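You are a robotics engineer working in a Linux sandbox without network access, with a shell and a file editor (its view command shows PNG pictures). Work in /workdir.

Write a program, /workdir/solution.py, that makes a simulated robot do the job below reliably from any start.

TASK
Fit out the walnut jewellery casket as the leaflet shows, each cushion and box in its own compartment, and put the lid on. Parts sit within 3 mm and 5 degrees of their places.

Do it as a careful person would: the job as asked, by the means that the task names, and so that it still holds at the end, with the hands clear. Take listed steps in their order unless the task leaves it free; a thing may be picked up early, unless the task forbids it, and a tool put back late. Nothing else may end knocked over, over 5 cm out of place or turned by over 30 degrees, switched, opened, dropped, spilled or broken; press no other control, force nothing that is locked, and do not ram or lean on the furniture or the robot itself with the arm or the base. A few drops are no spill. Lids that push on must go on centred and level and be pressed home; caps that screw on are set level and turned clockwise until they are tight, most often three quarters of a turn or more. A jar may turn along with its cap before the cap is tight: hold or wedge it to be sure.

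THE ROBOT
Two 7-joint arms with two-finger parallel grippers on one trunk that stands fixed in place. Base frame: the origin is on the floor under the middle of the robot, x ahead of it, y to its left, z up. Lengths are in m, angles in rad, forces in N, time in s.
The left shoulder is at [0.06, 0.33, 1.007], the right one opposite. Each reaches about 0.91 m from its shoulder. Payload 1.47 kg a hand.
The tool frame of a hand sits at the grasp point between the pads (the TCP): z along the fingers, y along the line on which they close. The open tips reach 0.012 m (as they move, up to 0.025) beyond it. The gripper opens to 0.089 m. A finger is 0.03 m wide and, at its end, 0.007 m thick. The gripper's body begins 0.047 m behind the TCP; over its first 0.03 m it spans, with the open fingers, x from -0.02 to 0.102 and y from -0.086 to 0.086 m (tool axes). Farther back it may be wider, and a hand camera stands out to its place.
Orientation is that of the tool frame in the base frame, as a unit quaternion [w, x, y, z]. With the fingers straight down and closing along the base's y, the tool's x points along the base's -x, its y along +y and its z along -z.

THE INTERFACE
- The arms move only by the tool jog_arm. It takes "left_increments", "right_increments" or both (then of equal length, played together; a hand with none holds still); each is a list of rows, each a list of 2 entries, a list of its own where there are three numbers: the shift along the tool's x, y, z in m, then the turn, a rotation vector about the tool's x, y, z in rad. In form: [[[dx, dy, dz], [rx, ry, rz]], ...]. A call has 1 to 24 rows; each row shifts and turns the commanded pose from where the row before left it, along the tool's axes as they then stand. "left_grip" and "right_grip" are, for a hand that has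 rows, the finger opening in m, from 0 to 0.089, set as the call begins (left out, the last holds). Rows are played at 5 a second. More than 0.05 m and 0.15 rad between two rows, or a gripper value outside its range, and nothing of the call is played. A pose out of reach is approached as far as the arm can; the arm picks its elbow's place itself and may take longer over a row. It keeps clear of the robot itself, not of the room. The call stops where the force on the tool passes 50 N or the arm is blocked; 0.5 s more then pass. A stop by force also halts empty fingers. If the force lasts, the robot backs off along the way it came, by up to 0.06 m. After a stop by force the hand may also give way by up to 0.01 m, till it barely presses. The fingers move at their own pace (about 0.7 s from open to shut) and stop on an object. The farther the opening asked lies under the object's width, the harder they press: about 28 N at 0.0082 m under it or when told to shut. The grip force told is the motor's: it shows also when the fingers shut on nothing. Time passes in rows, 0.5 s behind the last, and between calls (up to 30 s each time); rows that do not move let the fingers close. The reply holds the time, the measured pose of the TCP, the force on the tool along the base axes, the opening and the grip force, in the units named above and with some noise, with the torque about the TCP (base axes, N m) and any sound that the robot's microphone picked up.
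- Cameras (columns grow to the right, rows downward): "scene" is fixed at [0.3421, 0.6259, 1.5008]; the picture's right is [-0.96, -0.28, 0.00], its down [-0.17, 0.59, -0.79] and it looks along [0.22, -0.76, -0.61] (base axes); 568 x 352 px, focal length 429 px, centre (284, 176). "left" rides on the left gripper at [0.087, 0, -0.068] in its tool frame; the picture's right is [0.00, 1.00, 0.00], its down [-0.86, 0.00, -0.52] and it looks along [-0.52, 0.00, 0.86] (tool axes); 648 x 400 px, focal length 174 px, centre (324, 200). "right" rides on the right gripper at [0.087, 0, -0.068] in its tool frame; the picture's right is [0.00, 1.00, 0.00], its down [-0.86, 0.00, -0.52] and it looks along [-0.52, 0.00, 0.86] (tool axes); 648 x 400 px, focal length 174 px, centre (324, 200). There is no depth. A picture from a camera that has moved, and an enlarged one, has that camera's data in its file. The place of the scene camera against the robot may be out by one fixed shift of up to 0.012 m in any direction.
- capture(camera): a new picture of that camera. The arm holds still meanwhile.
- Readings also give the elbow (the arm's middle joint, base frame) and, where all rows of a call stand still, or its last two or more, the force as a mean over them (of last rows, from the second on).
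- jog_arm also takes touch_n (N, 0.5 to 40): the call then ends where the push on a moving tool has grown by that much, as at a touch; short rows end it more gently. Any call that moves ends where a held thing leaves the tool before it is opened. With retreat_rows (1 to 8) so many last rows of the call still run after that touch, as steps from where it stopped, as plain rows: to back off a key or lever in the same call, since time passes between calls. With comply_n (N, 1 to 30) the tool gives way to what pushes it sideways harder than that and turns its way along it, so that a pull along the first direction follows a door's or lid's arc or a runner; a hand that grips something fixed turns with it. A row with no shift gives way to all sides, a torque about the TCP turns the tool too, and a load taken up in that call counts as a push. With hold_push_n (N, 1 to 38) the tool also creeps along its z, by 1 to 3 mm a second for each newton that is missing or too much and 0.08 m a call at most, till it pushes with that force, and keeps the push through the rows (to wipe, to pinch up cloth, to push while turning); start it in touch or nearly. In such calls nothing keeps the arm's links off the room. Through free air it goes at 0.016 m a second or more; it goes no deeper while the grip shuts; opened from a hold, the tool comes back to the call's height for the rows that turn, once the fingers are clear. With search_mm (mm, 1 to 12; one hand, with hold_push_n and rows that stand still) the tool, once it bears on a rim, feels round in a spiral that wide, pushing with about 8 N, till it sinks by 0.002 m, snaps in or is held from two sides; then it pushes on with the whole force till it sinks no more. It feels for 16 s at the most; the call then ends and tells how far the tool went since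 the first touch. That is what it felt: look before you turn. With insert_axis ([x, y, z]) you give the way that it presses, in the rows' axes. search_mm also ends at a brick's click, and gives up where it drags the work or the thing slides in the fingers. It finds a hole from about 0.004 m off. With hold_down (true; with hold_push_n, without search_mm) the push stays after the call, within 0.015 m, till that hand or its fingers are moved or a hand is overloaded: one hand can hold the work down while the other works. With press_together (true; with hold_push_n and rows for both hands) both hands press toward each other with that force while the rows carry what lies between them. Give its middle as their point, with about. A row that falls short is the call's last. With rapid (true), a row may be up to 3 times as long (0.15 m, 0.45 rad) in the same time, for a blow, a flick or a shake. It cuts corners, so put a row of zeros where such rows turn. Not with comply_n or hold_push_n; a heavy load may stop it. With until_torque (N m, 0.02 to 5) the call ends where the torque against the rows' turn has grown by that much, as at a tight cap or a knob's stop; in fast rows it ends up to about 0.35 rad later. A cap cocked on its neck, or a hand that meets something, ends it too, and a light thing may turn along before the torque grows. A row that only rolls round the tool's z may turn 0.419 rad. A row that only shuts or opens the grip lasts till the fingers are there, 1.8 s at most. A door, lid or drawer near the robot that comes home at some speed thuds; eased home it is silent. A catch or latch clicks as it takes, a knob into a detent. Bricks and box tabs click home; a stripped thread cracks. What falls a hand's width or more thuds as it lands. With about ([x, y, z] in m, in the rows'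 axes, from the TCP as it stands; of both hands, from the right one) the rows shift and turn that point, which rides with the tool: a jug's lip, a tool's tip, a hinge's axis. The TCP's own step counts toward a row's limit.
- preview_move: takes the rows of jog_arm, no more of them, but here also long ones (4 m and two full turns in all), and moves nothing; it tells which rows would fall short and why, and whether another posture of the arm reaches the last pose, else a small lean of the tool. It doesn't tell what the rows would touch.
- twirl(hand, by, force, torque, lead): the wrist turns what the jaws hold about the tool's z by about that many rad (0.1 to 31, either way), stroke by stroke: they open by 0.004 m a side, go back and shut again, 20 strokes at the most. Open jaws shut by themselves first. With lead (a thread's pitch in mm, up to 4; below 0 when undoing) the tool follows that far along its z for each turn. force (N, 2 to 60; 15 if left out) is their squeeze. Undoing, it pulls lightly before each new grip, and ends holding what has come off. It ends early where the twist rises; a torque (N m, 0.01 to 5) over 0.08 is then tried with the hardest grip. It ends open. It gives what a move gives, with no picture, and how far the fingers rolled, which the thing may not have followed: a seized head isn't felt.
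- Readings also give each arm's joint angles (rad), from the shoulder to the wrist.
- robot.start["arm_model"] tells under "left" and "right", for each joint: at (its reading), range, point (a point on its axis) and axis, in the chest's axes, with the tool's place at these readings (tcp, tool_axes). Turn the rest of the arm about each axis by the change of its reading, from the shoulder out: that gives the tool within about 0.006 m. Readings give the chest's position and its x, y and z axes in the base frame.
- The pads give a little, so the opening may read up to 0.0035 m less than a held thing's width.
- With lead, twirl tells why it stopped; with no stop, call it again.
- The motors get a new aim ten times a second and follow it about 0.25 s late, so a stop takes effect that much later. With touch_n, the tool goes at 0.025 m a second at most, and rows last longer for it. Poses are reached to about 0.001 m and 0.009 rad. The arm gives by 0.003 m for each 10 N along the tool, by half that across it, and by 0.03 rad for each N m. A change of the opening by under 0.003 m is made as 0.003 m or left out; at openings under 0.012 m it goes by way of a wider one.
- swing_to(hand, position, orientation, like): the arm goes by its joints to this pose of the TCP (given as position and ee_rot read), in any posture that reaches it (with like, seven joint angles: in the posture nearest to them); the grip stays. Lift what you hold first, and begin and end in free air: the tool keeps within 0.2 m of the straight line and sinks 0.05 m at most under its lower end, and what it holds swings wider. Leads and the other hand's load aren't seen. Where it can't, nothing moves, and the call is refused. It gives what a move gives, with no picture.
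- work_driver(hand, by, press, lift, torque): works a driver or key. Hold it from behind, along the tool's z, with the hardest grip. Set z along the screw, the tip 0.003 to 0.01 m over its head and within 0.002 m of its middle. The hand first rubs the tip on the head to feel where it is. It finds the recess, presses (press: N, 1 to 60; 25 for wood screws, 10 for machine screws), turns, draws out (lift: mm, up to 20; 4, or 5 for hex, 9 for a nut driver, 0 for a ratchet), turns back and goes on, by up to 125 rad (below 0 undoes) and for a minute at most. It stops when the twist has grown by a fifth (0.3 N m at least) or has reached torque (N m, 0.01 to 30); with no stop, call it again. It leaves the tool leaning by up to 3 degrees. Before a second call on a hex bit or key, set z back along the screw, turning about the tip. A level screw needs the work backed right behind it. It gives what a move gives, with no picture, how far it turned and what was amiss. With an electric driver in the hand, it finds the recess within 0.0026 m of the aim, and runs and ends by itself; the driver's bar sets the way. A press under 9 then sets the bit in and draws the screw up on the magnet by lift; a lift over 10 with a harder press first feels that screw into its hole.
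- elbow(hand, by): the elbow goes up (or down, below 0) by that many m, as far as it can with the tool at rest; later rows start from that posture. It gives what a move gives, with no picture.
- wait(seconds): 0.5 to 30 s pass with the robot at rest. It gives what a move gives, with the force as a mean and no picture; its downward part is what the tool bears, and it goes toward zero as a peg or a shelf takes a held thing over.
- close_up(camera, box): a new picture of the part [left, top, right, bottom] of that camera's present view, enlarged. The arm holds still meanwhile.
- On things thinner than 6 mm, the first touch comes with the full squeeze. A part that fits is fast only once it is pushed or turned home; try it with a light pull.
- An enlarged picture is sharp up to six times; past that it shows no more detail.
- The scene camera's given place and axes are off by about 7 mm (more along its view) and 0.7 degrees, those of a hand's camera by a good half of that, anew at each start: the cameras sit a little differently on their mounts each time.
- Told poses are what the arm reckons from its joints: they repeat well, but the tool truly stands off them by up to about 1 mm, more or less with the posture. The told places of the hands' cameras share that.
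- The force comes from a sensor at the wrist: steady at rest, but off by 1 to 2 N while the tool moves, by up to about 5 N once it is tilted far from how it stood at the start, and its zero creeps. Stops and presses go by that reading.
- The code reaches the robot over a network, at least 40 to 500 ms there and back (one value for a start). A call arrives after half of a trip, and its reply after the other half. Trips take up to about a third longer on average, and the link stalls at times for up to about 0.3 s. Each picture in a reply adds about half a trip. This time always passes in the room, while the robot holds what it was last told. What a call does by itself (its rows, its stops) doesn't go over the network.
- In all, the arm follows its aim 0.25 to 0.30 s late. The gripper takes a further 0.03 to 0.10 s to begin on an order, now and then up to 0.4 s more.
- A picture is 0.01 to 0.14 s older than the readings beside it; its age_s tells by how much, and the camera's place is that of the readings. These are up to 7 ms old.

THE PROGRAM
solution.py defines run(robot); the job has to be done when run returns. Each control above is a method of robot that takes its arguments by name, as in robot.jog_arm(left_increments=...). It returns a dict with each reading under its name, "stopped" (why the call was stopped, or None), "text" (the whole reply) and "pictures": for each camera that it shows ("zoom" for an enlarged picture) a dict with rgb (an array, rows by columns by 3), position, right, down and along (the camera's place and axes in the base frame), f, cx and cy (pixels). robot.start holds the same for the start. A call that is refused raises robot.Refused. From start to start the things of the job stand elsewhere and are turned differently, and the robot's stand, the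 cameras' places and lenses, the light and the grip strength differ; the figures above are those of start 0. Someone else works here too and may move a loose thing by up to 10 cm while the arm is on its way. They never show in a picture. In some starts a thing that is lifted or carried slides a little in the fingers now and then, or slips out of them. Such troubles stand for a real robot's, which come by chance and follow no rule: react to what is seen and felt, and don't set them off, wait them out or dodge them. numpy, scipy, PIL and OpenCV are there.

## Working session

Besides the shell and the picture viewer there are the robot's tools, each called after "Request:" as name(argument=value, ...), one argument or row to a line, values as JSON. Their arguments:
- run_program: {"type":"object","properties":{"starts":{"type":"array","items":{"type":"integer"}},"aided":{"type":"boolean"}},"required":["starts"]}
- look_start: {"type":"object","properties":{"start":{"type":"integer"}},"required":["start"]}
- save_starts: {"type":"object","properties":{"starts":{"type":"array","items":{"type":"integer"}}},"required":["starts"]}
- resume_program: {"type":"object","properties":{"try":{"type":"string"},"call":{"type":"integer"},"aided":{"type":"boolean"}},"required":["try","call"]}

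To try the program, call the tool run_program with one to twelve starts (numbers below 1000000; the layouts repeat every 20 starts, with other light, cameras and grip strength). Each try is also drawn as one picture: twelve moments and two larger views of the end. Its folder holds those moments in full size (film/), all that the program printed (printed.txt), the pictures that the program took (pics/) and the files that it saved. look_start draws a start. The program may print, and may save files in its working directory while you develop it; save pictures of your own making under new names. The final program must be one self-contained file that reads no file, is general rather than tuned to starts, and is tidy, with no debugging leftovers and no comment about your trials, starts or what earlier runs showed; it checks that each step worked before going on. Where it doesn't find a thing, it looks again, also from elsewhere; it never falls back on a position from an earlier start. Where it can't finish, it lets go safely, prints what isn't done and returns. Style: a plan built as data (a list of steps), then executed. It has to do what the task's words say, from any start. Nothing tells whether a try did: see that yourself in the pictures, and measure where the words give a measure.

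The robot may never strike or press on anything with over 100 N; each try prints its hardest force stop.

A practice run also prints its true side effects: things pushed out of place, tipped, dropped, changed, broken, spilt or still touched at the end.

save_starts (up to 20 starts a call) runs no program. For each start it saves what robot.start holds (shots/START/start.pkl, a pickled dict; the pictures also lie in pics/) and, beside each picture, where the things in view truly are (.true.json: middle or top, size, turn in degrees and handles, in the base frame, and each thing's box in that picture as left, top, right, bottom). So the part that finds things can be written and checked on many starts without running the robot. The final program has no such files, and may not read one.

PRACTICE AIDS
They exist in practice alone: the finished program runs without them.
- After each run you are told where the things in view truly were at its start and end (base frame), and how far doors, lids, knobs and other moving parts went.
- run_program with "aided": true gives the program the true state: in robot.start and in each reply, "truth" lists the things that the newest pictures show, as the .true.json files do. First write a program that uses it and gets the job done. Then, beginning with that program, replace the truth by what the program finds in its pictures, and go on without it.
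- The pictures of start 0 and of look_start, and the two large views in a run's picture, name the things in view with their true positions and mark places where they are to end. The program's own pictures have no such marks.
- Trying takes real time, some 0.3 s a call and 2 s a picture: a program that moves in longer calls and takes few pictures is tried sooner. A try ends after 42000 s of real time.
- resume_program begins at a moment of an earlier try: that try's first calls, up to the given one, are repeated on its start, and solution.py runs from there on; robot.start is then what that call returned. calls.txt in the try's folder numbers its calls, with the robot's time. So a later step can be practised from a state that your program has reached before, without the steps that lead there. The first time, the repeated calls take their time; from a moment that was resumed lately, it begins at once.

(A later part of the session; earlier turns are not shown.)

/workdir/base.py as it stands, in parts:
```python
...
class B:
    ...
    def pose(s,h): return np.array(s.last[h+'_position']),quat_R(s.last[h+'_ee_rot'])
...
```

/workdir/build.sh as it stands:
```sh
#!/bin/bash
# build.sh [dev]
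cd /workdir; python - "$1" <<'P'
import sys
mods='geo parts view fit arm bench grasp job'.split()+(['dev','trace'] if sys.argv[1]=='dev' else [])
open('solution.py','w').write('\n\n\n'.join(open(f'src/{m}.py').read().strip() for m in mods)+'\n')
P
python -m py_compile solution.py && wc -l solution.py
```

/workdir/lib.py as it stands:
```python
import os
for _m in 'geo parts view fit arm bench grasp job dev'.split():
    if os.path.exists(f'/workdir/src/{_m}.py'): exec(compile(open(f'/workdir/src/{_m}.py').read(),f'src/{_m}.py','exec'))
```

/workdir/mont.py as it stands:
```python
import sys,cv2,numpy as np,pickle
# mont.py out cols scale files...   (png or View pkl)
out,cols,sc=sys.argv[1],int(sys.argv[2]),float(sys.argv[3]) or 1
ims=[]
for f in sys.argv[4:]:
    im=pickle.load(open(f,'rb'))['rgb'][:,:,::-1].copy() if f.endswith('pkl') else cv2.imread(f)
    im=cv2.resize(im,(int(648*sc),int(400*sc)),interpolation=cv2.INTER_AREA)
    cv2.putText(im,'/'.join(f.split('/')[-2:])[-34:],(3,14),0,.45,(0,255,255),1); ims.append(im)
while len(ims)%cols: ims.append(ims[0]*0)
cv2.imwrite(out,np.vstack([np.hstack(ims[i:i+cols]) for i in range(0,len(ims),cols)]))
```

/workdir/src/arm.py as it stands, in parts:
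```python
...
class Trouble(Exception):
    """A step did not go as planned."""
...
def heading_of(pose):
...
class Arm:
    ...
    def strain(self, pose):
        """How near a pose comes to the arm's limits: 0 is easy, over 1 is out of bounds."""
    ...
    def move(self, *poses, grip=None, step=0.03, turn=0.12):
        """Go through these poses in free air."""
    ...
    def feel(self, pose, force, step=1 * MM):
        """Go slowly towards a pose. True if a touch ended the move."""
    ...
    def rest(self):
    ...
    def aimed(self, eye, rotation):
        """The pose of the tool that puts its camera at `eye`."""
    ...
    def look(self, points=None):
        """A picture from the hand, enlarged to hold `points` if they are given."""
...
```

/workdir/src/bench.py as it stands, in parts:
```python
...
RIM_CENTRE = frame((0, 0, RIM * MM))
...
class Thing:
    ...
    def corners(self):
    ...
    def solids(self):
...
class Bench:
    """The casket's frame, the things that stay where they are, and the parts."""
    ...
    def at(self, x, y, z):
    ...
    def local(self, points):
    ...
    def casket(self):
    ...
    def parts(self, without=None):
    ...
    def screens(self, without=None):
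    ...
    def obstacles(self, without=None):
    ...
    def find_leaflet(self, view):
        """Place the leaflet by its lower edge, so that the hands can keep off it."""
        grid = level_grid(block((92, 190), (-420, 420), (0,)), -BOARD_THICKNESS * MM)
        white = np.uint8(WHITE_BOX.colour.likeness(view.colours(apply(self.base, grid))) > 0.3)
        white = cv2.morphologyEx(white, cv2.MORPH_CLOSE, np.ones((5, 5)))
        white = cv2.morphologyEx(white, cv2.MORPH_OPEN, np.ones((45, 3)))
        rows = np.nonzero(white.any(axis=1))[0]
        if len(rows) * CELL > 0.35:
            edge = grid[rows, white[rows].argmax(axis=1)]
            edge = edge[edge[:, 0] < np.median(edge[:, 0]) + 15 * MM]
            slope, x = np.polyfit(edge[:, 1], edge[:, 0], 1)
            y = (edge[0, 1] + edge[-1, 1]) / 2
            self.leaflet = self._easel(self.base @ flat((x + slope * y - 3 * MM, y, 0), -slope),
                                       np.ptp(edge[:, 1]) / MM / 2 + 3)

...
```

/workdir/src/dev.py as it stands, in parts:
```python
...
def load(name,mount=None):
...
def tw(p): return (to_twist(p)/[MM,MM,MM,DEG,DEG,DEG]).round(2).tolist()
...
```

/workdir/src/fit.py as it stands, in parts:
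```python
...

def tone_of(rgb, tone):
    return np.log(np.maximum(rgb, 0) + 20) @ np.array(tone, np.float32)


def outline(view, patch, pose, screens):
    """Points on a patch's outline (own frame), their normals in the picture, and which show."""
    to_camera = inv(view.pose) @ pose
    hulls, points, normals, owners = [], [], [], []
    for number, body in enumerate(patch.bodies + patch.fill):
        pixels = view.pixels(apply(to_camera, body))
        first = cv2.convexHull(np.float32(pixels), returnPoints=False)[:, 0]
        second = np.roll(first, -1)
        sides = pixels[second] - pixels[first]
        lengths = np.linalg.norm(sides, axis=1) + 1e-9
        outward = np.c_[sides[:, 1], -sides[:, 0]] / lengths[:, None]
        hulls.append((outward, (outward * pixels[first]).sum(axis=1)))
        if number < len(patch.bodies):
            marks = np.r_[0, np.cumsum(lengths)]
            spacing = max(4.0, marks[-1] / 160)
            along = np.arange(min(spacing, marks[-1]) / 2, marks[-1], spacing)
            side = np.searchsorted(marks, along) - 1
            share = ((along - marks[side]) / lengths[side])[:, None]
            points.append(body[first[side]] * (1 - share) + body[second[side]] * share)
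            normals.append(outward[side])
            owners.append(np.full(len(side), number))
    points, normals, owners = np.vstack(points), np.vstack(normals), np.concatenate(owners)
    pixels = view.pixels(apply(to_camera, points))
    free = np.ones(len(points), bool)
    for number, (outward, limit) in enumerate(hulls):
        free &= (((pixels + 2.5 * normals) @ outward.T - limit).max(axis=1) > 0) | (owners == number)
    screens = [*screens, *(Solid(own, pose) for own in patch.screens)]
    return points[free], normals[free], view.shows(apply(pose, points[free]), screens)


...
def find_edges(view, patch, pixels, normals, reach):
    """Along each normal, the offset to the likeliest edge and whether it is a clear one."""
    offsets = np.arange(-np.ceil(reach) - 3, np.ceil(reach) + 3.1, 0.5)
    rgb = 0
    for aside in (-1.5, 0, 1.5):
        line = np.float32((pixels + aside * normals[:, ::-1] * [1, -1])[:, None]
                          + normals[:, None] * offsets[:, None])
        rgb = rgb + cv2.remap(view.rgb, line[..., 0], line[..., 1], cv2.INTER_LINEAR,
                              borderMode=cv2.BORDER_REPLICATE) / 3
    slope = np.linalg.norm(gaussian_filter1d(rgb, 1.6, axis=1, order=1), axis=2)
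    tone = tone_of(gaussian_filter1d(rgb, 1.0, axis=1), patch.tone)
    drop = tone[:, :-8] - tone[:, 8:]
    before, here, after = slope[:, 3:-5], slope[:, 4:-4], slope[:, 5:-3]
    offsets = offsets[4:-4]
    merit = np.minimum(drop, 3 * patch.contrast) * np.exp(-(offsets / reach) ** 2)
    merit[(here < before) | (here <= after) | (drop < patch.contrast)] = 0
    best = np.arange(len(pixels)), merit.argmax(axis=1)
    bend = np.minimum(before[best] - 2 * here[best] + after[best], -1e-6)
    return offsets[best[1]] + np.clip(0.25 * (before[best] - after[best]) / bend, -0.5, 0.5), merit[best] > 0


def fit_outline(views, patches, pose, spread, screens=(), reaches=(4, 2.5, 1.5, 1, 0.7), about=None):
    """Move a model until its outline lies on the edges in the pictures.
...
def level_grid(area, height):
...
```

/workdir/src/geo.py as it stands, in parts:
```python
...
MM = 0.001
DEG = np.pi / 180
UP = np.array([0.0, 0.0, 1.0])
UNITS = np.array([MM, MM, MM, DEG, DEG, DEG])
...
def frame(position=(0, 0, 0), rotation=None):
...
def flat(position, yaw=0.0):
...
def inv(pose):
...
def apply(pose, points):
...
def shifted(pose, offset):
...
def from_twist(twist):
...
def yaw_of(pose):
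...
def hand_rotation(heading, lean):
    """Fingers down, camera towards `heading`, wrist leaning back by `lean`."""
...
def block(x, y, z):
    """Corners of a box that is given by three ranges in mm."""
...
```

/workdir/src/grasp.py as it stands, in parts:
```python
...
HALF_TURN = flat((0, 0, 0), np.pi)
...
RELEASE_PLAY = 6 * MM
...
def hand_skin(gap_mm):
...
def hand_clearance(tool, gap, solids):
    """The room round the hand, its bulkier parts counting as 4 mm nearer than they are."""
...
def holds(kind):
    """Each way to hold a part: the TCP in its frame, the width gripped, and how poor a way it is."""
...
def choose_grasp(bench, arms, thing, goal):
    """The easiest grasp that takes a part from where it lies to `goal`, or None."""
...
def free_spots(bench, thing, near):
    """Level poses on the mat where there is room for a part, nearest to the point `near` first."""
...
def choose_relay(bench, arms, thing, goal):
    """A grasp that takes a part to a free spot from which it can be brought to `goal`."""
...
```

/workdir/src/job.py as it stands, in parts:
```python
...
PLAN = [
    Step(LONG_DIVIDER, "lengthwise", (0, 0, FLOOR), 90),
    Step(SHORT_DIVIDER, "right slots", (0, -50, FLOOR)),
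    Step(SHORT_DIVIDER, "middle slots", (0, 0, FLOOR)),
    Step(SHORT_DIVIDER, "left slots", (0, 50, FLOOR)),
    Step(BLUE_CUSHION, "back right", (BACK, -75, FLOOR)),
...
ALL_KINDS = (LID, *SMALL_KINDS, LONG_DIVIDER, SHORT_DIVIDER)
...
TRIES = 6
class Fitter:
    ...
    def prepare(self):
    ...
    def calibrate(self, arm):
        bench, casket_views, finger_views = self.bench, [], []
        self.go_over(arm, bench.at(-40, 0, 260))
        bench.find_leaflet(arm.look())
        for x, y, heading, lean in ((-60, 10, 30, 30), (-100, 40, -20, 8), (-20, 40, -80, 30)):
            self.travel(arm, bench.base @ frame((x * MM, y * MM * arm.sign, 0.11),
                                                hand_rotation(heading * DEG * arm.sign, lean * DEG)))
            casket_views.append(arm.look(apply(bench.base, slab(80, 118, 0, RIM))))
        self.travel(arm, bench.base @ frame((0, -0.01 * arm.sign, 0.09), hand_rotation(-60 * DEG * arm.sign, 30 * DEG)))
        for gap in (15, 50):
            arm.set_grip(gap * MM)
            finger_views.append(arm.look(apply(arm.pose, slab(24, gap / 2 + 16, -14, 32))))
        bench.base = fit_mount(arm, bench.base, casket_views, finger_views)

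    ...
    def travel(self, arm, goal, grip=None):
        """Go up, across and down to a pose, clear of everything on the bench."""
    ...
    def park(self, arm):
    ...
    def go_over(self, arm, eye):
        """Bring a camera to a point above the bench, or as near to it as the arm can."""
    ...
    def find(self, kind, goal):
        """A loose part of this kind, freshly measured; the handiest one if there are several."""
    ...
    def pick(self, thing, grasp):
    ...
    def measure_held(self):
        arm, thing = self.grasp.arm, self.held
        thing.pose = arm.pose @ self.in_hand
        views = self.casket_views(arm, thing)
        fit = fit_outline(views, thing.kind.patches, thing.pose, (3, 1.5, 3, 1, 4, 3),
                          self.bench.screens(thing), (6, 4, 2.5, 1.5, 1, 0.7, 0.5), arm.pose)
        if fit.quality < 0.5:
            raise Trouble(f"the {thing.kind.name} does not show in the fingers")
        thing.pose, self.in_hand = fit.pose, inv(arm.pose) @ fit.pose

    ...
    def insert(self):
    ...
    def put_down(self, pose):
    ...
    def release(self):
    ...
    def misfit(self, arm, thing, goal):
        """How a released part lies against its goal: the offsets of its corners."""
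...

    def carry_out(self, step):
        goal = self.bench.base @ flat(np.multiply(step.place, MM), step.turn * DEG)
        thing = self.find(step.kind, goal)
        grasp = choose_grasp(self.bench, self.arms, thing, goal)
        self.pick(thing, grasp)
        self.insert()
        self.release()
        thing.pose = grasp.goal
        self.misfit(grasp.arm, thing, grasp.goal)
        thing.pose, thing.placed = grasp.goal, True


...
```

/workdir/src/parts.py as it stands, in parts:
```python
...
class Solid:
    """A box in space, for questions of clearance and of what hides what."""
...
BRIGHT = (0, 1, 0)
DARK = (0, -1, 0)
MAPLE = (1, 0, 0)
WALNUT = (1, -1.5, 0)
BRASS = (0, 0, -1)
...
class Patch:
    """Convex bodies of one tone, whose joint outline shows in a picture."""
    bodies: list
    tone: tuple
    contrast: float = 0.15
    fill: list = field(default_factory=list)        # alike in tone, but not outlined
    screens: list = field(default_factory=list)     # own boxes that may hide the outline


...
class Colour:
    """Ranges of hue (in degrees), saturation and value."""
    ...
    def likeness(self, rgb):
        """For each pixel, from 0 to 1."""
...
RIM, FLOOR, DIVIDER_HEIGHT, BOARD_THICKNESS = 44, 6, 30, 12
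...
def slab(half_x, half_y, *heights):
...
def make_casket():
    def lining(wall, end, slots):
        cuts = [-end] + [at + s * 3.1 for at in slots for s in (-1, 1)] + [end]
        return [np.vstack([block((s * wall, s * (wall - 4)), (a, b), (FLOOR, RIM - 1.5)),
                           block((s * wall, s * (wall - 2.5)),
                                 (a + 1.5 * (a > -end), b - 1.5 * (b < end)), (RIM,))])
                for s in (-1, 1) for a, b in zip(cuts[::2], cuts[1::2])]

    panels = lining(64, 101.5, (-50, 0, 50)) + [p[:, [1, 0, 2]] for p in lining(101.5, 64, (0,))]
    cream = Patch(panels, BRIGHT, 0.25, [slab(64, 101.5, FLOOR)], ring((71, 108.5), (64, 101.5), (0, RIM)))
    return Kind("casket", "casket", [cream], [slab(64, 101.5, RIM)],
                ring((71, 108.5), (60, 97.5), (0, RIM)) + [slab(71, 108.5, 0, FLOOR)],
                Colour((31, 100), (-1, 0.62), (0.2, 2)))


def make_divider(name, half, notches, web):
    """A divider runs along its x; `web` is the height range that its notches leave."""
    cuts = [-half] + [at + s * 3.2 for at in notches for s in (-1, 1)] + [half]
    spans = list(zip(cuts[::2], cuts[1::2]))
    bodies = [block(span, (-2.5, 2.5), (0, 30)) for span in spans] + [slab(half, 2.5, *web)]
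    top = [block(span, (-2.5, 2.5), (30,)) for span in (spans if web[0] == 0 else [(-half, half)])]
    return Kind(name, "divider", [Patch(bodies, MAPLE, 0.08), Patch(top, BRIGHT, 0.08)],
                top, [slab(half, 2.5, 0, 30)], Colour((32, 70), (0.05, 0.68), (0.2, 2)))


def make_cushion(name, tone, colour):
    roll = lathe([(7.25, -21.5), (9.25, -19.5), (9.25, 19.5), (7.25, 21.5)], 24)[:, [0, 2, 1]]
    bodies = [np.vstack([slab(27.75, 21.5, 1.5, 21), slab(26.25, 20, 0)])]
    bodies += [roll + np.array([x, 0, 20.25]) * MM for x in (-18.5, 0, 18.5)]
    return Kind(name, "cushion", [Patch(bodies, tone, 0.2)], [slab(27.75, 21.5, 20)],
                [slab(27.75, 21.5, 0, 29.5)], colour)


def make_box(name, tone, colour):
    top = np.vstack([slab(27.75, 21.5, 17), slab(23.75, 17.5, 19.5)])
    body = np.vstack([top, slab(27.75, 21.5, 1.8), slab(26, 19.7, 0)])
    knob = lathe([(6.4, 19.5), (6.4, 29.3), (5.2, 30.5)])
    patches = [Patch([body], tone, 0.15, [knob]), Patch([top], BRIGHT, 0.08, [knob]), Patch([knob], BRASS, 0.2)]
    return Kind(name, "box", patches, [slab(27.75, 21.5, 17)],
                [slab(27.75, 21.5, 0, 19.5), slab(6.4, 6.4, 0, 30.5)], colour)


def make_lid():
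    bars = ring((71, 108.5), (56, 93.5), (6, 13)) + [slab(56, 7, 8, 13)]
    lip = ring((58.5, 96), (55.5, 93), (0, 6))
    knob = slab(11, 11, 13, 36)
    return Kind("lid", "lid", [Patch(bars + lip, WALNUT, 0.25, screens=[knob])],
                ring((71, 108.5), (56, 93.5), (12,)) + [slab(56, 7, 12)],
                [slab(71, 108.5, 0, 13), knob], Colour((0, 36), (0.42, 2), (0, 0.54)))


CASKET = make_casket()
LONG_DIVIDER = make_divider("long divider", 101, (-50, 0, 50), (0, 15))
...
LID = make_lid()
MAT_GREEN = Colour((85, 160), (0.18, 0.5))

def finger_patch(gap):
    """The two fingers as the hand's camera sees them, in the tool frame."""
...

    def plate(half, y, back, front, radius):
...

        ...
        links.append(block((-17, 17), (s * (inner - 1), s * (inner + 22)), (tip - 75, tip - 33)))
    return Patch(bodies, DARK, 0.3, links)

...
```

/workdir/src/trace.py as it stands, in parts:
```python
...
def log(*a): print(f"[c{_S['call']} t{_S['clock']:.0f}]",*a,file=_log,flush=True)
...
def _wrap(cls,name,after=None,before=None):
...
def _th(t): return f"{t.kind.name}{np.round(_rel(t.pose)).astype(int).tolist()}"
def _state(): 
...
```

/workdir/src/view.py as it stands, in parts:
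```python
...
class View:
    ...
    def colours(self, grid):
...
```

Request:
run_program(
  starts=[3],
)

```text
start 3: the program ran to its end; ended at 129 s after 68 calls; force stops 0; side effects: casket long is still touched; picture: runs/010_start3/film.png
truly, at the start (base frame, m): long divider middle [0.699, -0.142, 0.852], turned -84.0 degrees; short divider middle [0.643, -0.112, 0.852], turned -84.0 degrees; short divider middle [0.588, -0.118, 0.852], turned -84.0 degrees; short divider middle [0.534, -0.124, 0.852], turned -84.0 degrees; ring cushion middle [0.545, -0.228, 0.852], turned -84.0 degrees; ring cushion middle [0.642, -0.29, 0.852], turned -84.0 degrees; ring cushion middle [0.506, -0.016, 0.852], turned 19.0 degrees; ring cushion middle [0.552, -0.3, 0.852], turned -84.0 degrees; enamel earring box middle [0.471, 0.355, 0.852], turned -74.0 degrees; enamel earring box middle [0.472, 0.257, 0.852], turned -9.0 degrees; enamel earring box middle [0.476, 0.173, 0.852], turned 16.0 degrees; glazed casket lid middle [0.591, 0.36, 0.855], turned -84.0 degrees; walnut jewellery casket middle [0.607, 0.105, 0.859], turned -84.0 degrees; casket work board middle [0.586, 0.073, 0.836], turned -84.0 degrees
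truly, at the end (base frame, m): long divider middle [0.608, 0.105, 0.912], turned -84.0 degrees; short divider middle [0.643, -0.112, 0.852], turned -84.0 degrees; short divider middle [0.588, -0.118, 0.852], turned -84.0 degrees; short divider middle [0.534, -0.124, 0.852], turned -84.0 degrees; ring cushion middle [0.545, -0.228, 0.852], turned -84.0 degrees; ring cushion middle [0.642, -0.29, 0.852], turned -84.0 degrees; ring cushion middle [0.506, -0.016, 0.852], turned 19.0 degrees; ring cushion middle [0.552, -0.3, 0.852], turned -84.0 degrees; enamel earring box middle [0.471, 0.355, 0.852], turned -74.0 degrees; enamel earring box middle [0.472, 0.257, 0.852], turned -9.0 degrees; enamel earring box middle [0.476, 0.173, 0.852], turned 16.0 degrees; glazed casket lid middle [0.591, 0.36, 0.855], turned -84.0 degrees; walnut jewellery casket middle [0.607, 0.105, 0.859], turned -84.0 degrees; casket work board middle [0.586, 0.073, 0.836], turned -84.0 degrees; casket leaflet middle [0.811, 0.111, 0.958], turned -84.0 degrees; wide middle drawer middle [0.578, 0.268, 0.722], slid to 0.0 (shut 0.0, open 0.24)
truly, parts that move: wide middle drawer slides from 0 (shut) to 240 (open) mm: 0 at the start, 0 to 0 on the way, 0 at the end; curling wand switch turns from 0 (shut) to 50 (open) degrees: -0 at the start, -0 to -0 on the way, -0 at the end; roller drawer slides from 0 (shut) to 240 (open) mm: 0 at the start, 0 to 0 on the way, 0 at the end
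long divider, lengthwise: the long divider does not show in the fingers
```

```bash
cd /workdir; cat runs/010_start3/log.txt; ls runs/010_start3/f*.jpg; python mont.py v/a.png 2 1 $(ls runs/010_start3/f*.jpg | tail -6)
```

```text
[c23 t44] cal right [2.45, 1.29, 4.35, 0.43, 0.22, -0.04] [607.56, 105.27, 836.77, 0.0, 0.0, 6.04] leaf 400.0
[c37 t69] cal left [-4.47, 3.12, -2.95, -0.21, -0.2, 0.14] [607.53, 104.54, 836.36, 0.0, 0.0, 5.9] leaf 400.0
[c41 t76]  scan [16, 17] 3s lid[10, 255, 0, 0, 0, 0] teal box[-124, 81, 0, 0, 0, 100] yellow box[-119, 165, 0, 0, 0, 75] white box[-110, 263, 1, 0, 0, 10]
[c45 t85]  scan [18, 19] 3s blue cushion[-114, -110, 0, 0, 0, 103] teal box[-124, 81, 0, 0, 0, 100] short divider[65, -137, 0, 0, 0, 90]
[c49 t94]  scan [20, 21] 4s red cushion[-7, -396, 0, 0, 0, 0] red cushion[-97, -324, 0, 0, 0, 0] blue cushion[-97, -397, 0, 0, 0, 0] long divider[65, -254, -1, 0, 0, 90] short divider[13, -219, 0, 0, 0, 90] short divider[-42, -219, 0, 0, 0, 90] short divider[-97, -219, 0, 0, 0, 90]
[c49 t94] STEP long divider, lengthwise
[c53 t103]  scan [22, 23] 0s long divider[65, -254, 0, 0, 0, 90]
[c53 t103]  pick long divider[65, -254, 0, 0, 0, 90] right at [-27.0, 0.0, 42.0] head 0 lean 10 w 0.005 0.013 drop 0.0
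[c55 t108]     fit [24]  q0.74 s1.00 [0.02, -0.12, -0.18, 0.03, -0.06, -0.02]
[c58 t113]   feel False left [-0.16, -0.33, 0.12] F [0.0, -0.1, 0.2] T [-0.01, 0.0, 0.0]
[c59 t113]     fit [25]  q0.88 s0.92 [0.33, 0.04, -0.03, -0.09, -0.02, -0.02]
[c63 t119]  picked gap 0.0048 26.5 F [-0.3, -0.2, -0.3]
[c67 t129]     fit [26] casket q0.88 s0.86 [0.04, 0.57, 0.36, -0.12, 0.05, 0.13]
[c68 t129]     fit [27] casket q0.89 s0.42 [0.36, -0.55, -0.68, 0.02, -0.01, 0.05]
[c68 t129]     fit [26, 27]  q0.38 s0.86 [-0.53, -0.15, -0.09, -0.04, 0.16, -0.13]
[c68 t129] TROUBLE the long divider does not show in the fingers
runs/010_start3/f024.jpg
runs/010_start3/f025.jpg
runs/010_start3/f026.jpg
runs/010_start3/f026c.jpg
runs/010_start3/f027.jpg
runs/010_start3/f027c.jpg
```

View /workdir/v/a.png

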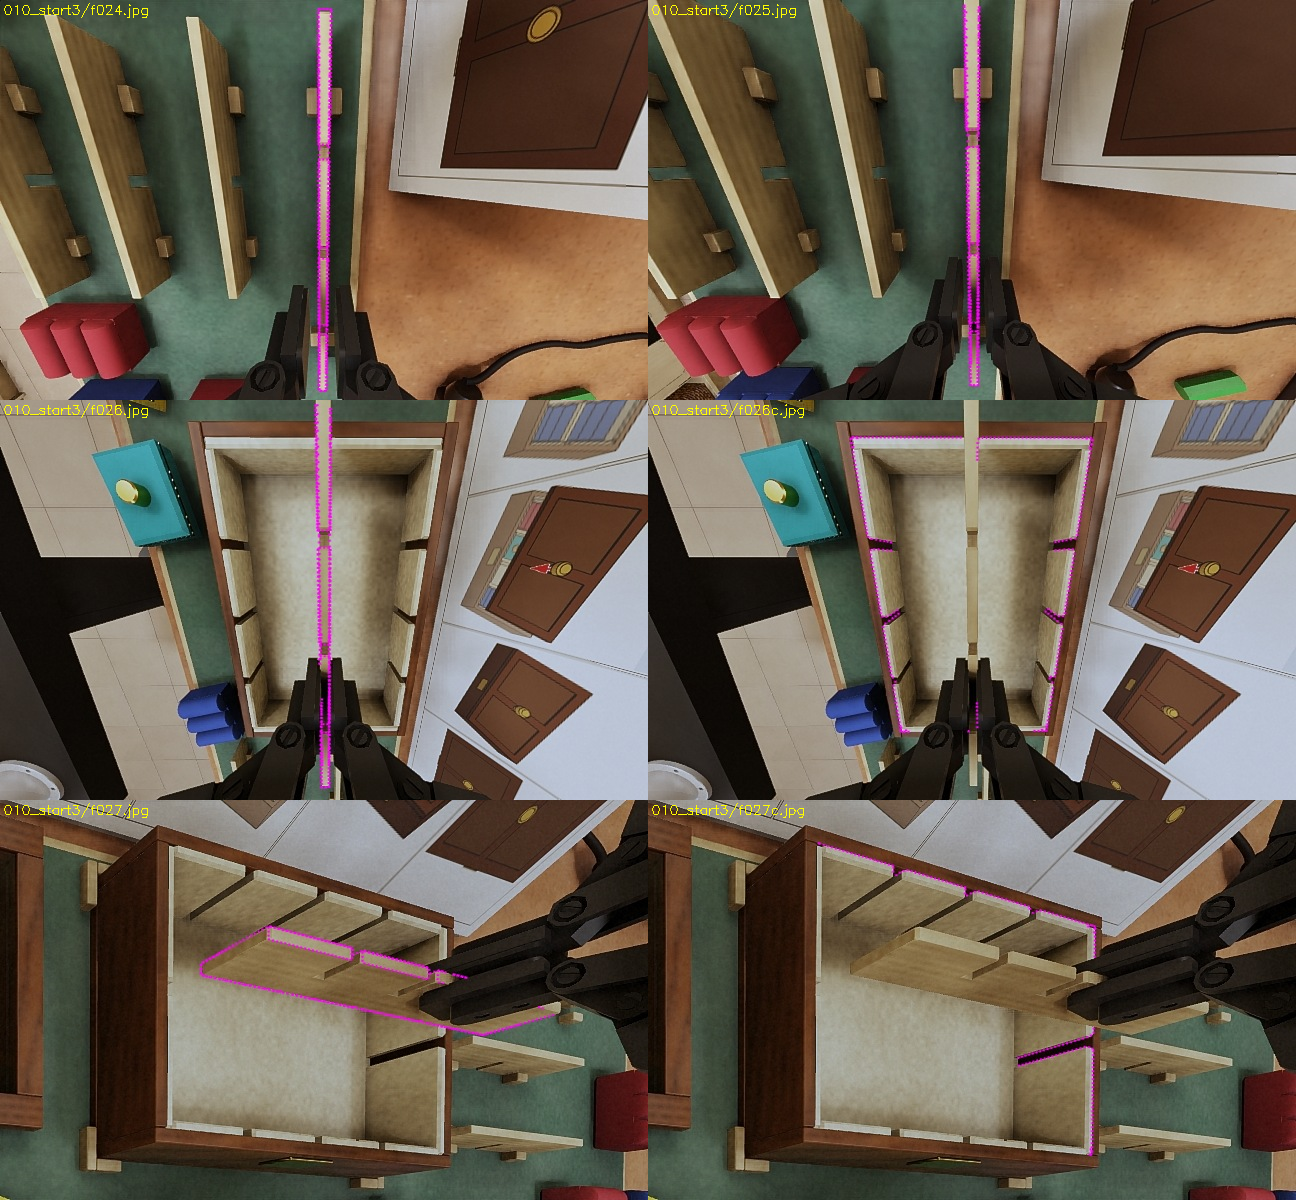

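```bash
cd /workdir && python - <<'E'
p=open('src/parts.py').read()
p=p.replace("MAPLE = (1, 0, 0)\n","MAPLE = (1, 0, -1)\n")
p=p.replace('''    """Convex bodies of one tone, whose joint outline shows in a picture."""
    bodies: list
    tone: tuple
''','''    """Convex bodies whose joint outline shows in a picture, by any one of the tones."""
    bodies: list
    tones: list
''')
p=p.replace("Patch(panels, BRIGHT,","Patch(panels, [BRIGHT],").replace("[cream], [slab(64","[cream, Patch([slab(64, 101.5, RIM)], [BRIGHT], 0.25)], [slab(64")
p=p.replace("Patch(bodies, MAPLE, 0.08), Patch(top, BRIGHT, 0.08)","Patch(bodies, [BRIGHT, MAPLE], 0.06), Patch(top, [BRIGHT, MAPLE], 0.06)")
p=p.replace("Patch(bodies, tone,","Patch(bodies, [tone],").replace("Patch([body], tone,","Patch([body], [tone],").replace("Patch([top], BRIGHT,","Patch([top], [BRIGHT],").replace("[knob], BRASS,","[knob], [BRASS],").replace("lip, WALNUT,","lip, [WALNUT],").replace("bodies, DARK,","bodies, [DARK],")
open('src/parts.py','w').write(p)
f=open('src/fit.py').read()
a=f.index("def tone_of"); b=f.index("def outline")
f=f[:a]+f[b:]
f=f.replace('''    tone = tone_of(gaussian_filter1d(rgb, 1.0, axis=1), patch.tone)
    drop = tone[:, :-8] - tone[:, 8:]
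''','''    tones = np.log(gaussian_filter1d(rgb, 1.0, axis=1) + 20) @ np.float32(patch.tones).T
    drop = (tones[:, :-8] - tones[:, 8:]).max(axis=2)
''')
open('src/fit.py','w').write(f)
b=open('src/bench.py').read()
b=b.replace("WHITE_BOX.colour.likeness(view.colours(apply(self.base, grid))) > 0.3","PAPER_WHITE.likeness(view.colours(apply(self.base, grid))) > 0.5")
open('src/bench.py','w').write(b)
p=open('src/parts.py').read()
p=p.replace("MAT_GREEN =","PAPER_WHITE = Colour((-200, 200), (-1, 0.26), (0.3, 2))\nMAT_GREEN =")
open('src/parts.py','w').write(p)
E
cat >> lib.py <<'E'
KIND={k.name:k for k in ALL_KINDS}
def bench_from(f):
    st,vs,area,kinds=pickle.load(open(f,'rb'))
    B=Bench(st['base'],{kind: sum(step.kind is kind for step in PLAN) for kind in ALL_KINDS})
    def S(d): s=Solid.__new__(Solid); s.__dict__=d; return s
    B.things=[Thing(KIND[n],p,pl) for n,p,pl in st['things']]; B.leaflet=S(st['leaflet']); B.holders=[S(d) for d in st['holders']]
    return B,[load(f'{os.path.dirname(f)}/v{n:03d}.pkl') for n in vs],area,[KIND[k] for k in kinds]
E
cat > t7.py <<'E'
from lib import *
D='runs/010_start3/'
B,*_=bench_from(D+'u022.pkl')
for n in (4,10):
    v=load(D+f'v{n:03d}.pkl'); B.find_leaflet(v); print(B.leaflet.half)
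grid = level_grid(block((92, 190), (-420, 420), (0,)), -BOARD_THICKNESS * MM); c=v.colours(apply(B.base,grid))
top=np.vstack([c[:,:,::-1].transpose(1,0,2),np.dstack([PAPER_WHITE.likeness(c).T*255]*3)])
vs=[load(D+f'v{n:03d}.pkl') for n in (26,27)]; vs[1].hand+=vs[0].hand
th=Thing(LONG_DIVIDER,B.base@flat((0,0,.059),90*DEG))
for v in vs:
    F=fit_outline([v],CASKET.patches,B.base,(2,2,2,.2,.2,.5),th.solids(),about=B.base@RIM_CENTRE); print(F.quality,F.seen,tw(inv(B.base)@F.pose)); v.pose=B.base@inv(F.pose)@v.pose
rng=np.random.default_rng(0)
for i in range(6):
    p=th.pose@from_twist(rng.normal(size=6)*UNITS*(1.5,.3,1.5,.1,1.5,.2)*(i>0))
    F=fit_outline(vs,th.kind.patches,p,(3,1.5,3,1,4,3),B.casket.solids(),(6,4,2.5,1.5,1,.7,.5),vs[0].tool); print(round(F.quality,2),tw(inv(th.pose)@p),tw(inv(th.pose)@F.pose))
cv2.imwrite('v/a.png',cv2.resize(top.clip(0,255).astype('u1'),None,fx=2,fy=2))
E
python t7.py
```

```text
[0.05   0.4    0.1525]
[0.05   0.4    0.1525]
0.8845751662130972 0.8538622129436325 [0.04, 0.56, 0.38, -0.13, 0.07, 0.13]
0.9206301575393848 0.5607985480943739 [-0.08, 0.41, -0.2, 0.02, -0.05, 0.06]
0.71 [0.0, 0.0, 0.0, 0.0, 0.0, 0.0] [-1.14, -0.39, 1.14, -0.83, 0.01, -0.11]
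0.72 [1.96, 0.28, -1.06, -0.13, -0.93, 0.01] [-1.12, -0.39, 1.13, -0.83, 0.0, -0.11]
0.71 [-3.49, -0.07, -1.87, -0.07, -0.82, -0.06] [-1.22, -0.39, 1.14, -0.83, -0.0, -0.1]
0.72 [0.62, 0.31, -0.19, 0.14, -1.0, 0.07] [-1.19, -0.39, 1.15, -0.82, 0.01, -0.11]
0.72 [1.36, 0.03, -1.12, -0.09, -0.69, 0.04] [-1.12, -0.4, 1.13, -0.83, 0.0, -0.11]
0.72 [-1.51, -0.06, -0.24, 0.05, 0.32, 0.07] [-1.2, -0.39, 1.15, -0.82, 0.01, -0.11]
```

View /workdir/v/a.png

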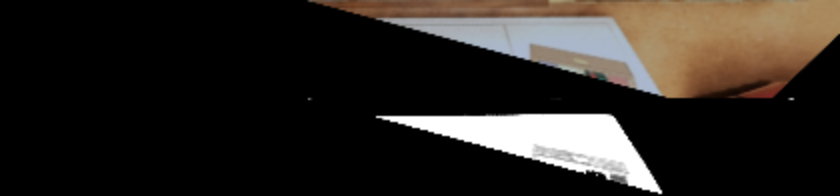

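```bash
cd /workdir && python - <<'E'
j=open('src/job.py').read()
j=j.replace('''        self.go_over(arm, bench.at(-40, 0, 260))
        bench.find_leaflet(arm.look())
''','''        self.travel(arm, arm.aimed(bench.at(-40, 0, 260), hand_rotation(yaw_of(bench.base), 28 * DEG)))
        bench.find_leaflet(arm.look())
''')
j=j.replace('''        fit = fit_outline(views, thing.kind.patches, thing.pose, (3, 1.5, 3, 1, 4, 3),
                          self.bench.screens(thing), (6, 4, 2.5, 1.5, 1, 0.7, 0.5), arm.pose)
''','''        pads = flat(apply(arm.pose, 0.02 * UP), heading_of(arm.pose))
        spread = (3, 1.5, 3, 0.05, 4, 0.5 if thing.kind.form in ("divider", "cushion") else 5)
        fit = fit_outline(views, thing.kind.patches, thing.pose, spread,
                          self.bench.screens(thing), (6, 4, 2.5, 1.5, 1, 0.7, 0.5), pads)
''')
open('src/job.py','w').write(j)
E
./build.sh dev
```

```text
1404 solution.py
```

Request:
run_program(
  starts=[3],
)

```text
start 3: the program ran to its end; ended at 172 s after 99 calls; force stops 0; side effects: none; picture: runs/011_start3/film.png
truly, at the start (base frame, m): long divider middle [0.699, -0.142, 0.852], turned -84.0 degrees; short divider middle [0.643, -0.112, 0.852], turned -84.0 degrees; short divider middle [0.588, -0.118, 0.852], turned -84.0 degrees; short divider middle [0.534, -0.124, 0.852], turned -84.0 degrees; ring cushion middle [0.545, -0.228, 0.852], turned -84.0 degrees; ring cushion middle [0.642, -0.29, 0.852], turned -84.0 degrees; ring cushion middle [0.506, -0.016, 0.852], turned 19.0 degrees; ring cushion middle [0.552, -0.3, 0.852], turned -84.0 degrees; enamel earring box middle [0.471, 0.355, 0.852], turned -74.0 degrees; enamel earring box middle [0.472, 0.257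, 0.852], turned -9.0 degrees; enamel earring box middle [0.476, 0.173, 0.852], turned 16.0 degrees; glazed casket lid middle [0.591, 0.36, 0.855], turned -84.0 degrees; walnut jewellery casket middle [0.607, 0.105, 0.859], turned -84.0 degrees; casket work board middle [0.586, 0.073, 0.836], turned -84.0 degrees
truly, at the end (base frame, m): long divider middle [0.608, 0.106, 0.858], turned -84.0 degrees; short divider middle [0.644, -0.111, 0.858], turned -87.0 degrees; short divider middle [0.588, -0.118, 0.852], turned -84.0 degrees; short divider middle [0.534, -0.124, 0.852], turned -84.0 degrees; ring cushion middle [0.545, -0.228, 0.852], turned -84.0 degrees; ring cushion middle [0.642, -0.29, 0.852], turned -84.0 degrees; ring cushion middle [0.506, -0.016, 0.852], turned 19.0 degrees; ring cushion middle [0.552, -0.3, 0.852], turned -84.0 degrees; enamel earring box middle [0.471, 0.355, 0.852], turned -74.0 degrees; enamel earring box middle [0.472, 0.257, 0.852], turned -9.0 degrees; enamel earring box middle [0.476, 0.173, 0.852], turned 16.0 degrees; glazed casket lid middle [0.591, 0.36, 0.855], turned -84.0 degrees; casket work board middle [0.586, 0.073, 0.836], turned -84.0 degrees; walnut jewellery casket middle [0.607, 0.105, 0.859], turned -84.0 degrees; roller drawer middle [0.631, -0.232, 0.703], slid to 0.0 (shut 0.0, open 0.24); casket leaflet middle [0.811, 0.111, 0.958], turned -84.0 degrees
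truly, parts that move: wide middle drawer slides from 0 (shut) to 240 (open) mm: 0 at the start, 0 to 0 on the way, 0 at the end; curling wand switch turns from 0 (shut) to 50 (open) degrees: -0 at the start, -0 to -0 on the way, -0 at the end; roller drawer slides from 0 (shut) to 240 (open) mm: 0 at the start, 0 to 0 on the way, 0 at the end
short divider, right slots: the right arm was stopped: stopped in row 6 (right hand): the held thing left the tool; the commanded pose is now the measured one
```

```bash
cd /workdir; tail -n +10 runs/011_start3/log.txt; tail -3 runs/011_start3/calls.txt | cut -c1-600; ls runs/011_start3/film
```

```text
[c62 t115]   feel False left [0.43, 0.17, -0.21] F [0.0, -0.1, 0.1] T [0.01, 0.01, 0.0]
[c63 t115]     fit [25]  q0.94 s0.92 [0.52, -0.15, 0.14, -0.08, 0.04, -0.02]
[c67 t121]  picked gap 0.0048 26.2 F [0.0, -0.1, -0.2]
[c71 t131]     fit [26] casket q0.91 s0.86 [0.48, 0.47, 0.72, -0.1, 0.03, 0.19]
[c72 t131]     fit [27] casket q0.92 s0.55 [0.15, 0.34, 0.18, 0.0, -0.03, 0.04]
[c72 t131]     fit [26, 27]  q0.79 s0.84 [-1.6, 0.22, -0.05, -0.03, -0.14, -0.08]
[c72 t131]   held vs goal [-1.63, -0.07, 53.42, 0.1, -0.22, -0.03] slip [-1.6, 0.22, -0.05, -0.03, -0.14, -0.08]
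[c79 t139]     fit [28] casket q0.87 s0.85 [0.45, 0.62, 0.75, -0.13, 0.03, 0.21]
[c80 t139]     fit [29] casket q0.91 s0.54 [0.14, 0.43, 0.19, 0.0, -0.02, 0.04]
[c80 t139]     fit [28, 29]  q0.67 s0.84 [0.42, 0.06, 0.01, -0.03, 0.03, 0.11]
[c80 t139]   held vs goal [0.29, -0.23, 40.73, 0.09, -0.19, -0.09] slip [-1.18, 0.27, -0.04, -0.05, -0.11, 0.03]
[c81 t145]   feel False left [1.45, 0.35, -2.22] F [0.4, -0.2, 1.9] T [-0.23, -0.03, 0.0] part [0.95, -0.16, -0.12, 0.26, 0.14, 0.01]
[c84 t148]     fit [30] casket q0.86 s0.89 [0.37, 0.64, 0.7, -0.13, 0.06, 0.2]
[c85 t148]     fit [31] casket q0.89 s0.51 [0.13, 0.58, 0.23, -0.0, -0.01, -0.0]
[c85 t148]     fit [30, 31]  q0.97 s0.95 [1.49, -0.39, -0.07, -0.33, 0.05, -0.05]
[c85 t148]   lies [1.49, -0.39, -0.07, -0.33, 0.05, -0.05]
[c85 t148] STEP short divider, right slots
[c89 t155]  scan [32, 33] 0s short divider[13, -219, 0, 0, 0, 90]
[c89 t155]  pick short divider[13, -219, 0, 0, 0, 90] right at [-27.0, 0.0, 40.0] head 0 lean 0 w 0.005 0.019 drop 0.0
[c91 t160]     fit [34]  q1.00 s1.00 [-0.6, -0.08, -0.07, -0.02, -0.03, -0.07]
[c94 t165]   feel False left [-0.21, -0.16, 0.17] F [0.2, 0.2, 0.0] T [-0.03, 0.02, -0.01]
[c95 t165]     fit [35]  q1.00 s1.00 [0.04, -0.41, -0.04, -0.04, 0.06, -0.0]
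[c98 t170]  picked gap 0.0048 26.1 F [0.2, 0.0, -0.5]
[c99 t172]    stop right stopped in row 6 (right hand): the held thing left the tool; the commanded pose is now the measured one [] F [0.1, -0.2, 0.1] gap 0.0
[c99 t172] TROUBLE the right arm was stopped: stopped in row 6 (right hand): the held thing left the tool; the commanded pose is now the measured one
97 167.9 s jog_arm
98 169.9 s jog_arm
99 171.8 s jog_arm
00_0s.png
01_13s.png
02_27s.png
03_48s.png
04_62s.png
05_75s.png
06_90s.png
07_105s.png
08_119s.png
09_145s.png
10_162s.png
11_172s.png
```

View /workdir/runs/011_start3/film.png

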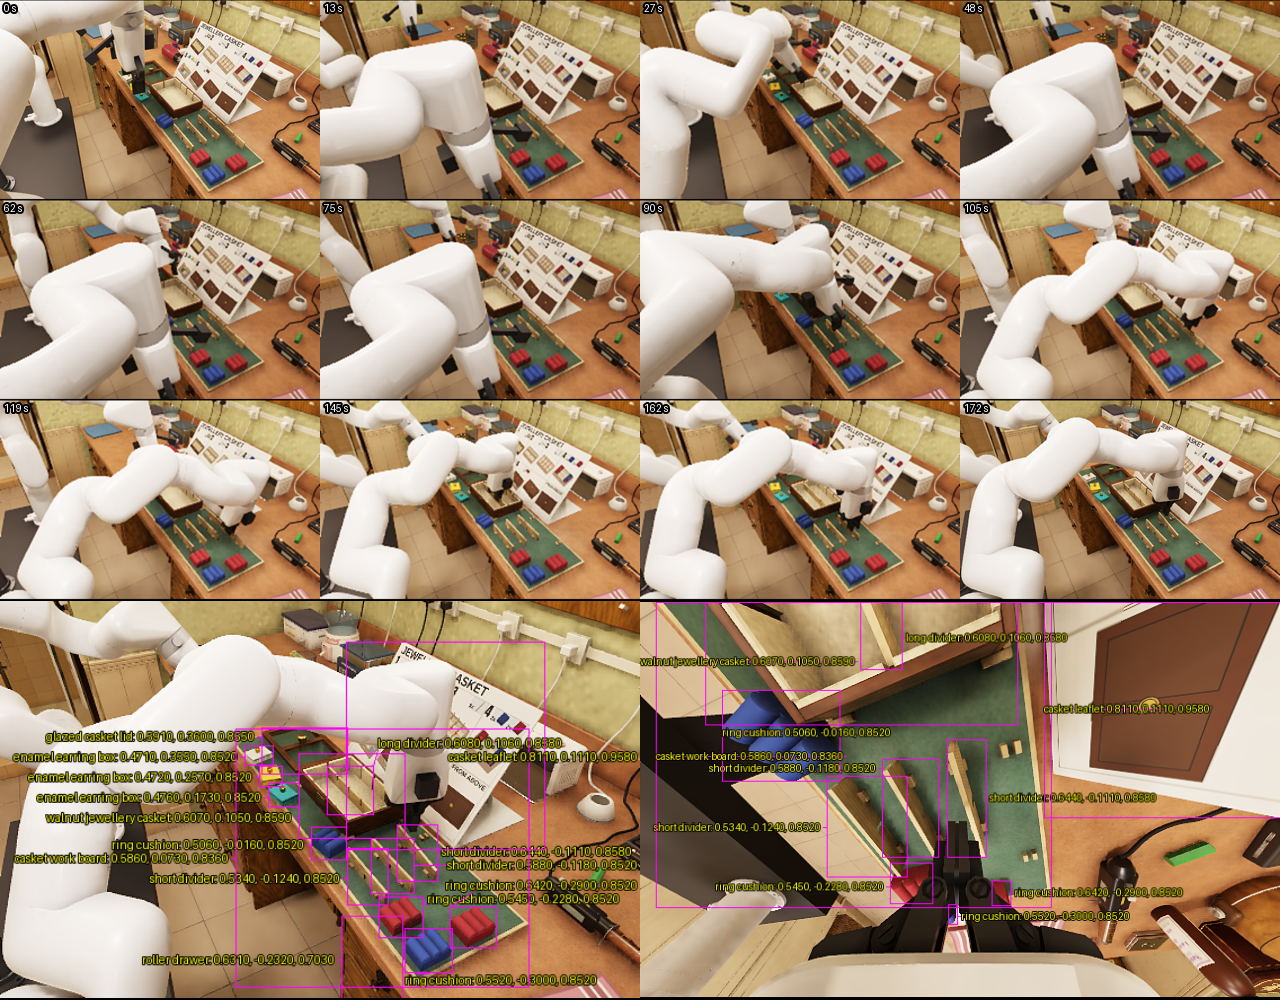

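```bash
cd /workdir
python - <<'E'
j=open('src/job.py').read()
j=j[:j.index("    def carry_out(self")]+'''    def press(self, thing, force):
        """Push a part down with the shut fingers, towards the side where it stands highest."""
        arm, top = self.grasp.arm, thing.kind.corners.max(axis=0)
        aside = 0.5 * top[:2] * np.sign(thing.pose[2, :2]) * (np.abs(thing.pose[2, :2]) * top[:2] > 0.7 * MM)
        spot = apply(thing.pose, (*(aside * (len(thing.kind.bulk) == 1)), top[2]))
        tips = hand_skin(0)[0] @ arm.pose[:3, :3].T
        tool = frame(spot - tips[tips[:, 2] < tips[:, 2].min() + MM].mean(axis=0), arm.pose[:3, :3])
        arm.move(shifted(tool, 0.015 * UP), grip=0)
        arm.feel(shifted(tool, -0.03 * UP), force, 2 * MM)
        arm.move(shifted(arm.pose, 0.045 * UP), step=0.01)

    def confirm(self, thing, goal):
        """See that a released part sits in its place, pressing it home if it stands proud."""
        for force in (6, 14, 25, None):
            offsets = self.misfit(self.grasp.arm, thing, goal)
            if offsets[:, 2].max() < 1.6 * MM and np.linalg.norm(offsets.mean(axis=0)) < 2.7 * MM:
                thing.pose, thing.placed = goal, True
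                return
            if force:
                self.press(thing, force)
        raise Trouble(f"the {thing.kind.name} does not sit in its place")

    def recover(self):
        """Get the hands empty and clear after something went wrong."""
        if self.held:
            arm = self.grasp.arm
            arm.rest()
            if arm.gap < self.grasp.width - 3 * MM:
                self.held.pose, self.held = arm.pose @ self.in_hand, None
            else:
                arm.move(shifted(arm.pose, 0.04 * UP), step=0.01)
                self.put_down(set_down_place(self.bench, arm, self.held, self.in_hand))
                self.release()
        for arm in self.arms:
            height = self.bench.local(arm.pose[:3, 3])[2]
            if height < 0.09:
                arm.move(shifted(arm.pose, (0.1 - height) * UP), step=0.01)

    def attempt(self, step):
        """Bring a part to its place, or else to where it is better to take. True if it is in place."""
        goal = self.bench.base @ flat(np.multiply(step.place, MM), step.turn * DEG)
        thing = self.find(step.kind, goal)
        grasp = choose_grasp(self.bench, self.arms, thing, goal)
        if grasp is None:
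            self.pick(thing, choose_relay(self.bench, self.arms, thing, goal))
            self.put_down(self.grasp.goal)
            self.release()
            return False
        self.pick(thing, grasp)
        self.insert()
        self.release()
        self.confirm(thing, grasp.goal)
        return True

    def carry_out(self, step):
        for _ in range(TRIES):
            try:
                if self.attempt(step):
                    return
            except Trouble as trouble:
                print(f"{step}: {trouble}")
                self.recover()
        raise Trouble(f"gave up after {TRIES} tries")


def run(robot):
    fitter = Fitter(robot)
    todo = list(PLAN)
    try:
        fitter.prepare()
        while todo:
            fitter.carry_out(todo[0])
            todo.pop(0)
        print("The casket is fitted out and its lid is on.")
    except (Trouble, robot.Refused) as trouble:
        print(f"Stopped: {trouble}. Not done: {'; '.join(map(str, todo))}")
    for arm in fitter.arms:
        fitter.park(arm)
'''
open('src/job.py','w').write(j)
g=open('src/grasp.py').read()
g+='''

def set_down_place(bench, arm, thing, in_hand):
    """The nearest free spot on which this arm can stand the part that it holds."""
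    solids = bench.obstacles(thing)
    for spot in free_spots(bench, thing, arm.pose[:3, 3]):
        for pose in (spot, spot @ HALF_TURN):
            tool = pose @ inv(in_hand)
            if arm.strain(tool) < 1 and hand_clearance(tool, arm.gap + RELEASE_PLAY, solids) > 2 * MM:
                return pose
    raise Trouble(f"there is no room to put the {thing.kind.name} down")
'''
open('src/grasp.py','w').write(g)
t=open('src/trace.py').read()
t+='''
def _pre_rec(s): _S['was']=s.held
def _post_rec(s,r):
    t=_S['was']
    if t and s.grasp.arm.gap<s.grasp.width-.003:
        a=s.grasp.arm; log('LOST',_th(t)); m=t.pose[:3,3]*(1,1,0)+UP*s.bench.base[2,3]; vs=[]
        for o in ((-.09,-.06,.24),(-.09,.06,.24),(.02,0,.24)):
            s.go_over(a,m+o); vs.append(a.look(m+block((-130,130),(-130,130),(0,40))).n)
        pickle.dump((_state(),vs,t.pose,[t.kind.name]),open(f'lost{vs[0]:03d}.pkl','wb'))
_wrap(Fitter,'recover',_post_rec,_pre_rec)
_print=print
def print(*a,**k): _print(*[str(x) if 'file' in k else str(x)[:100] for x in a],**k)
'''
open('src/trace.py','w').write(t)
E
./build.sh dev
```

```text
1479 solution.py
```

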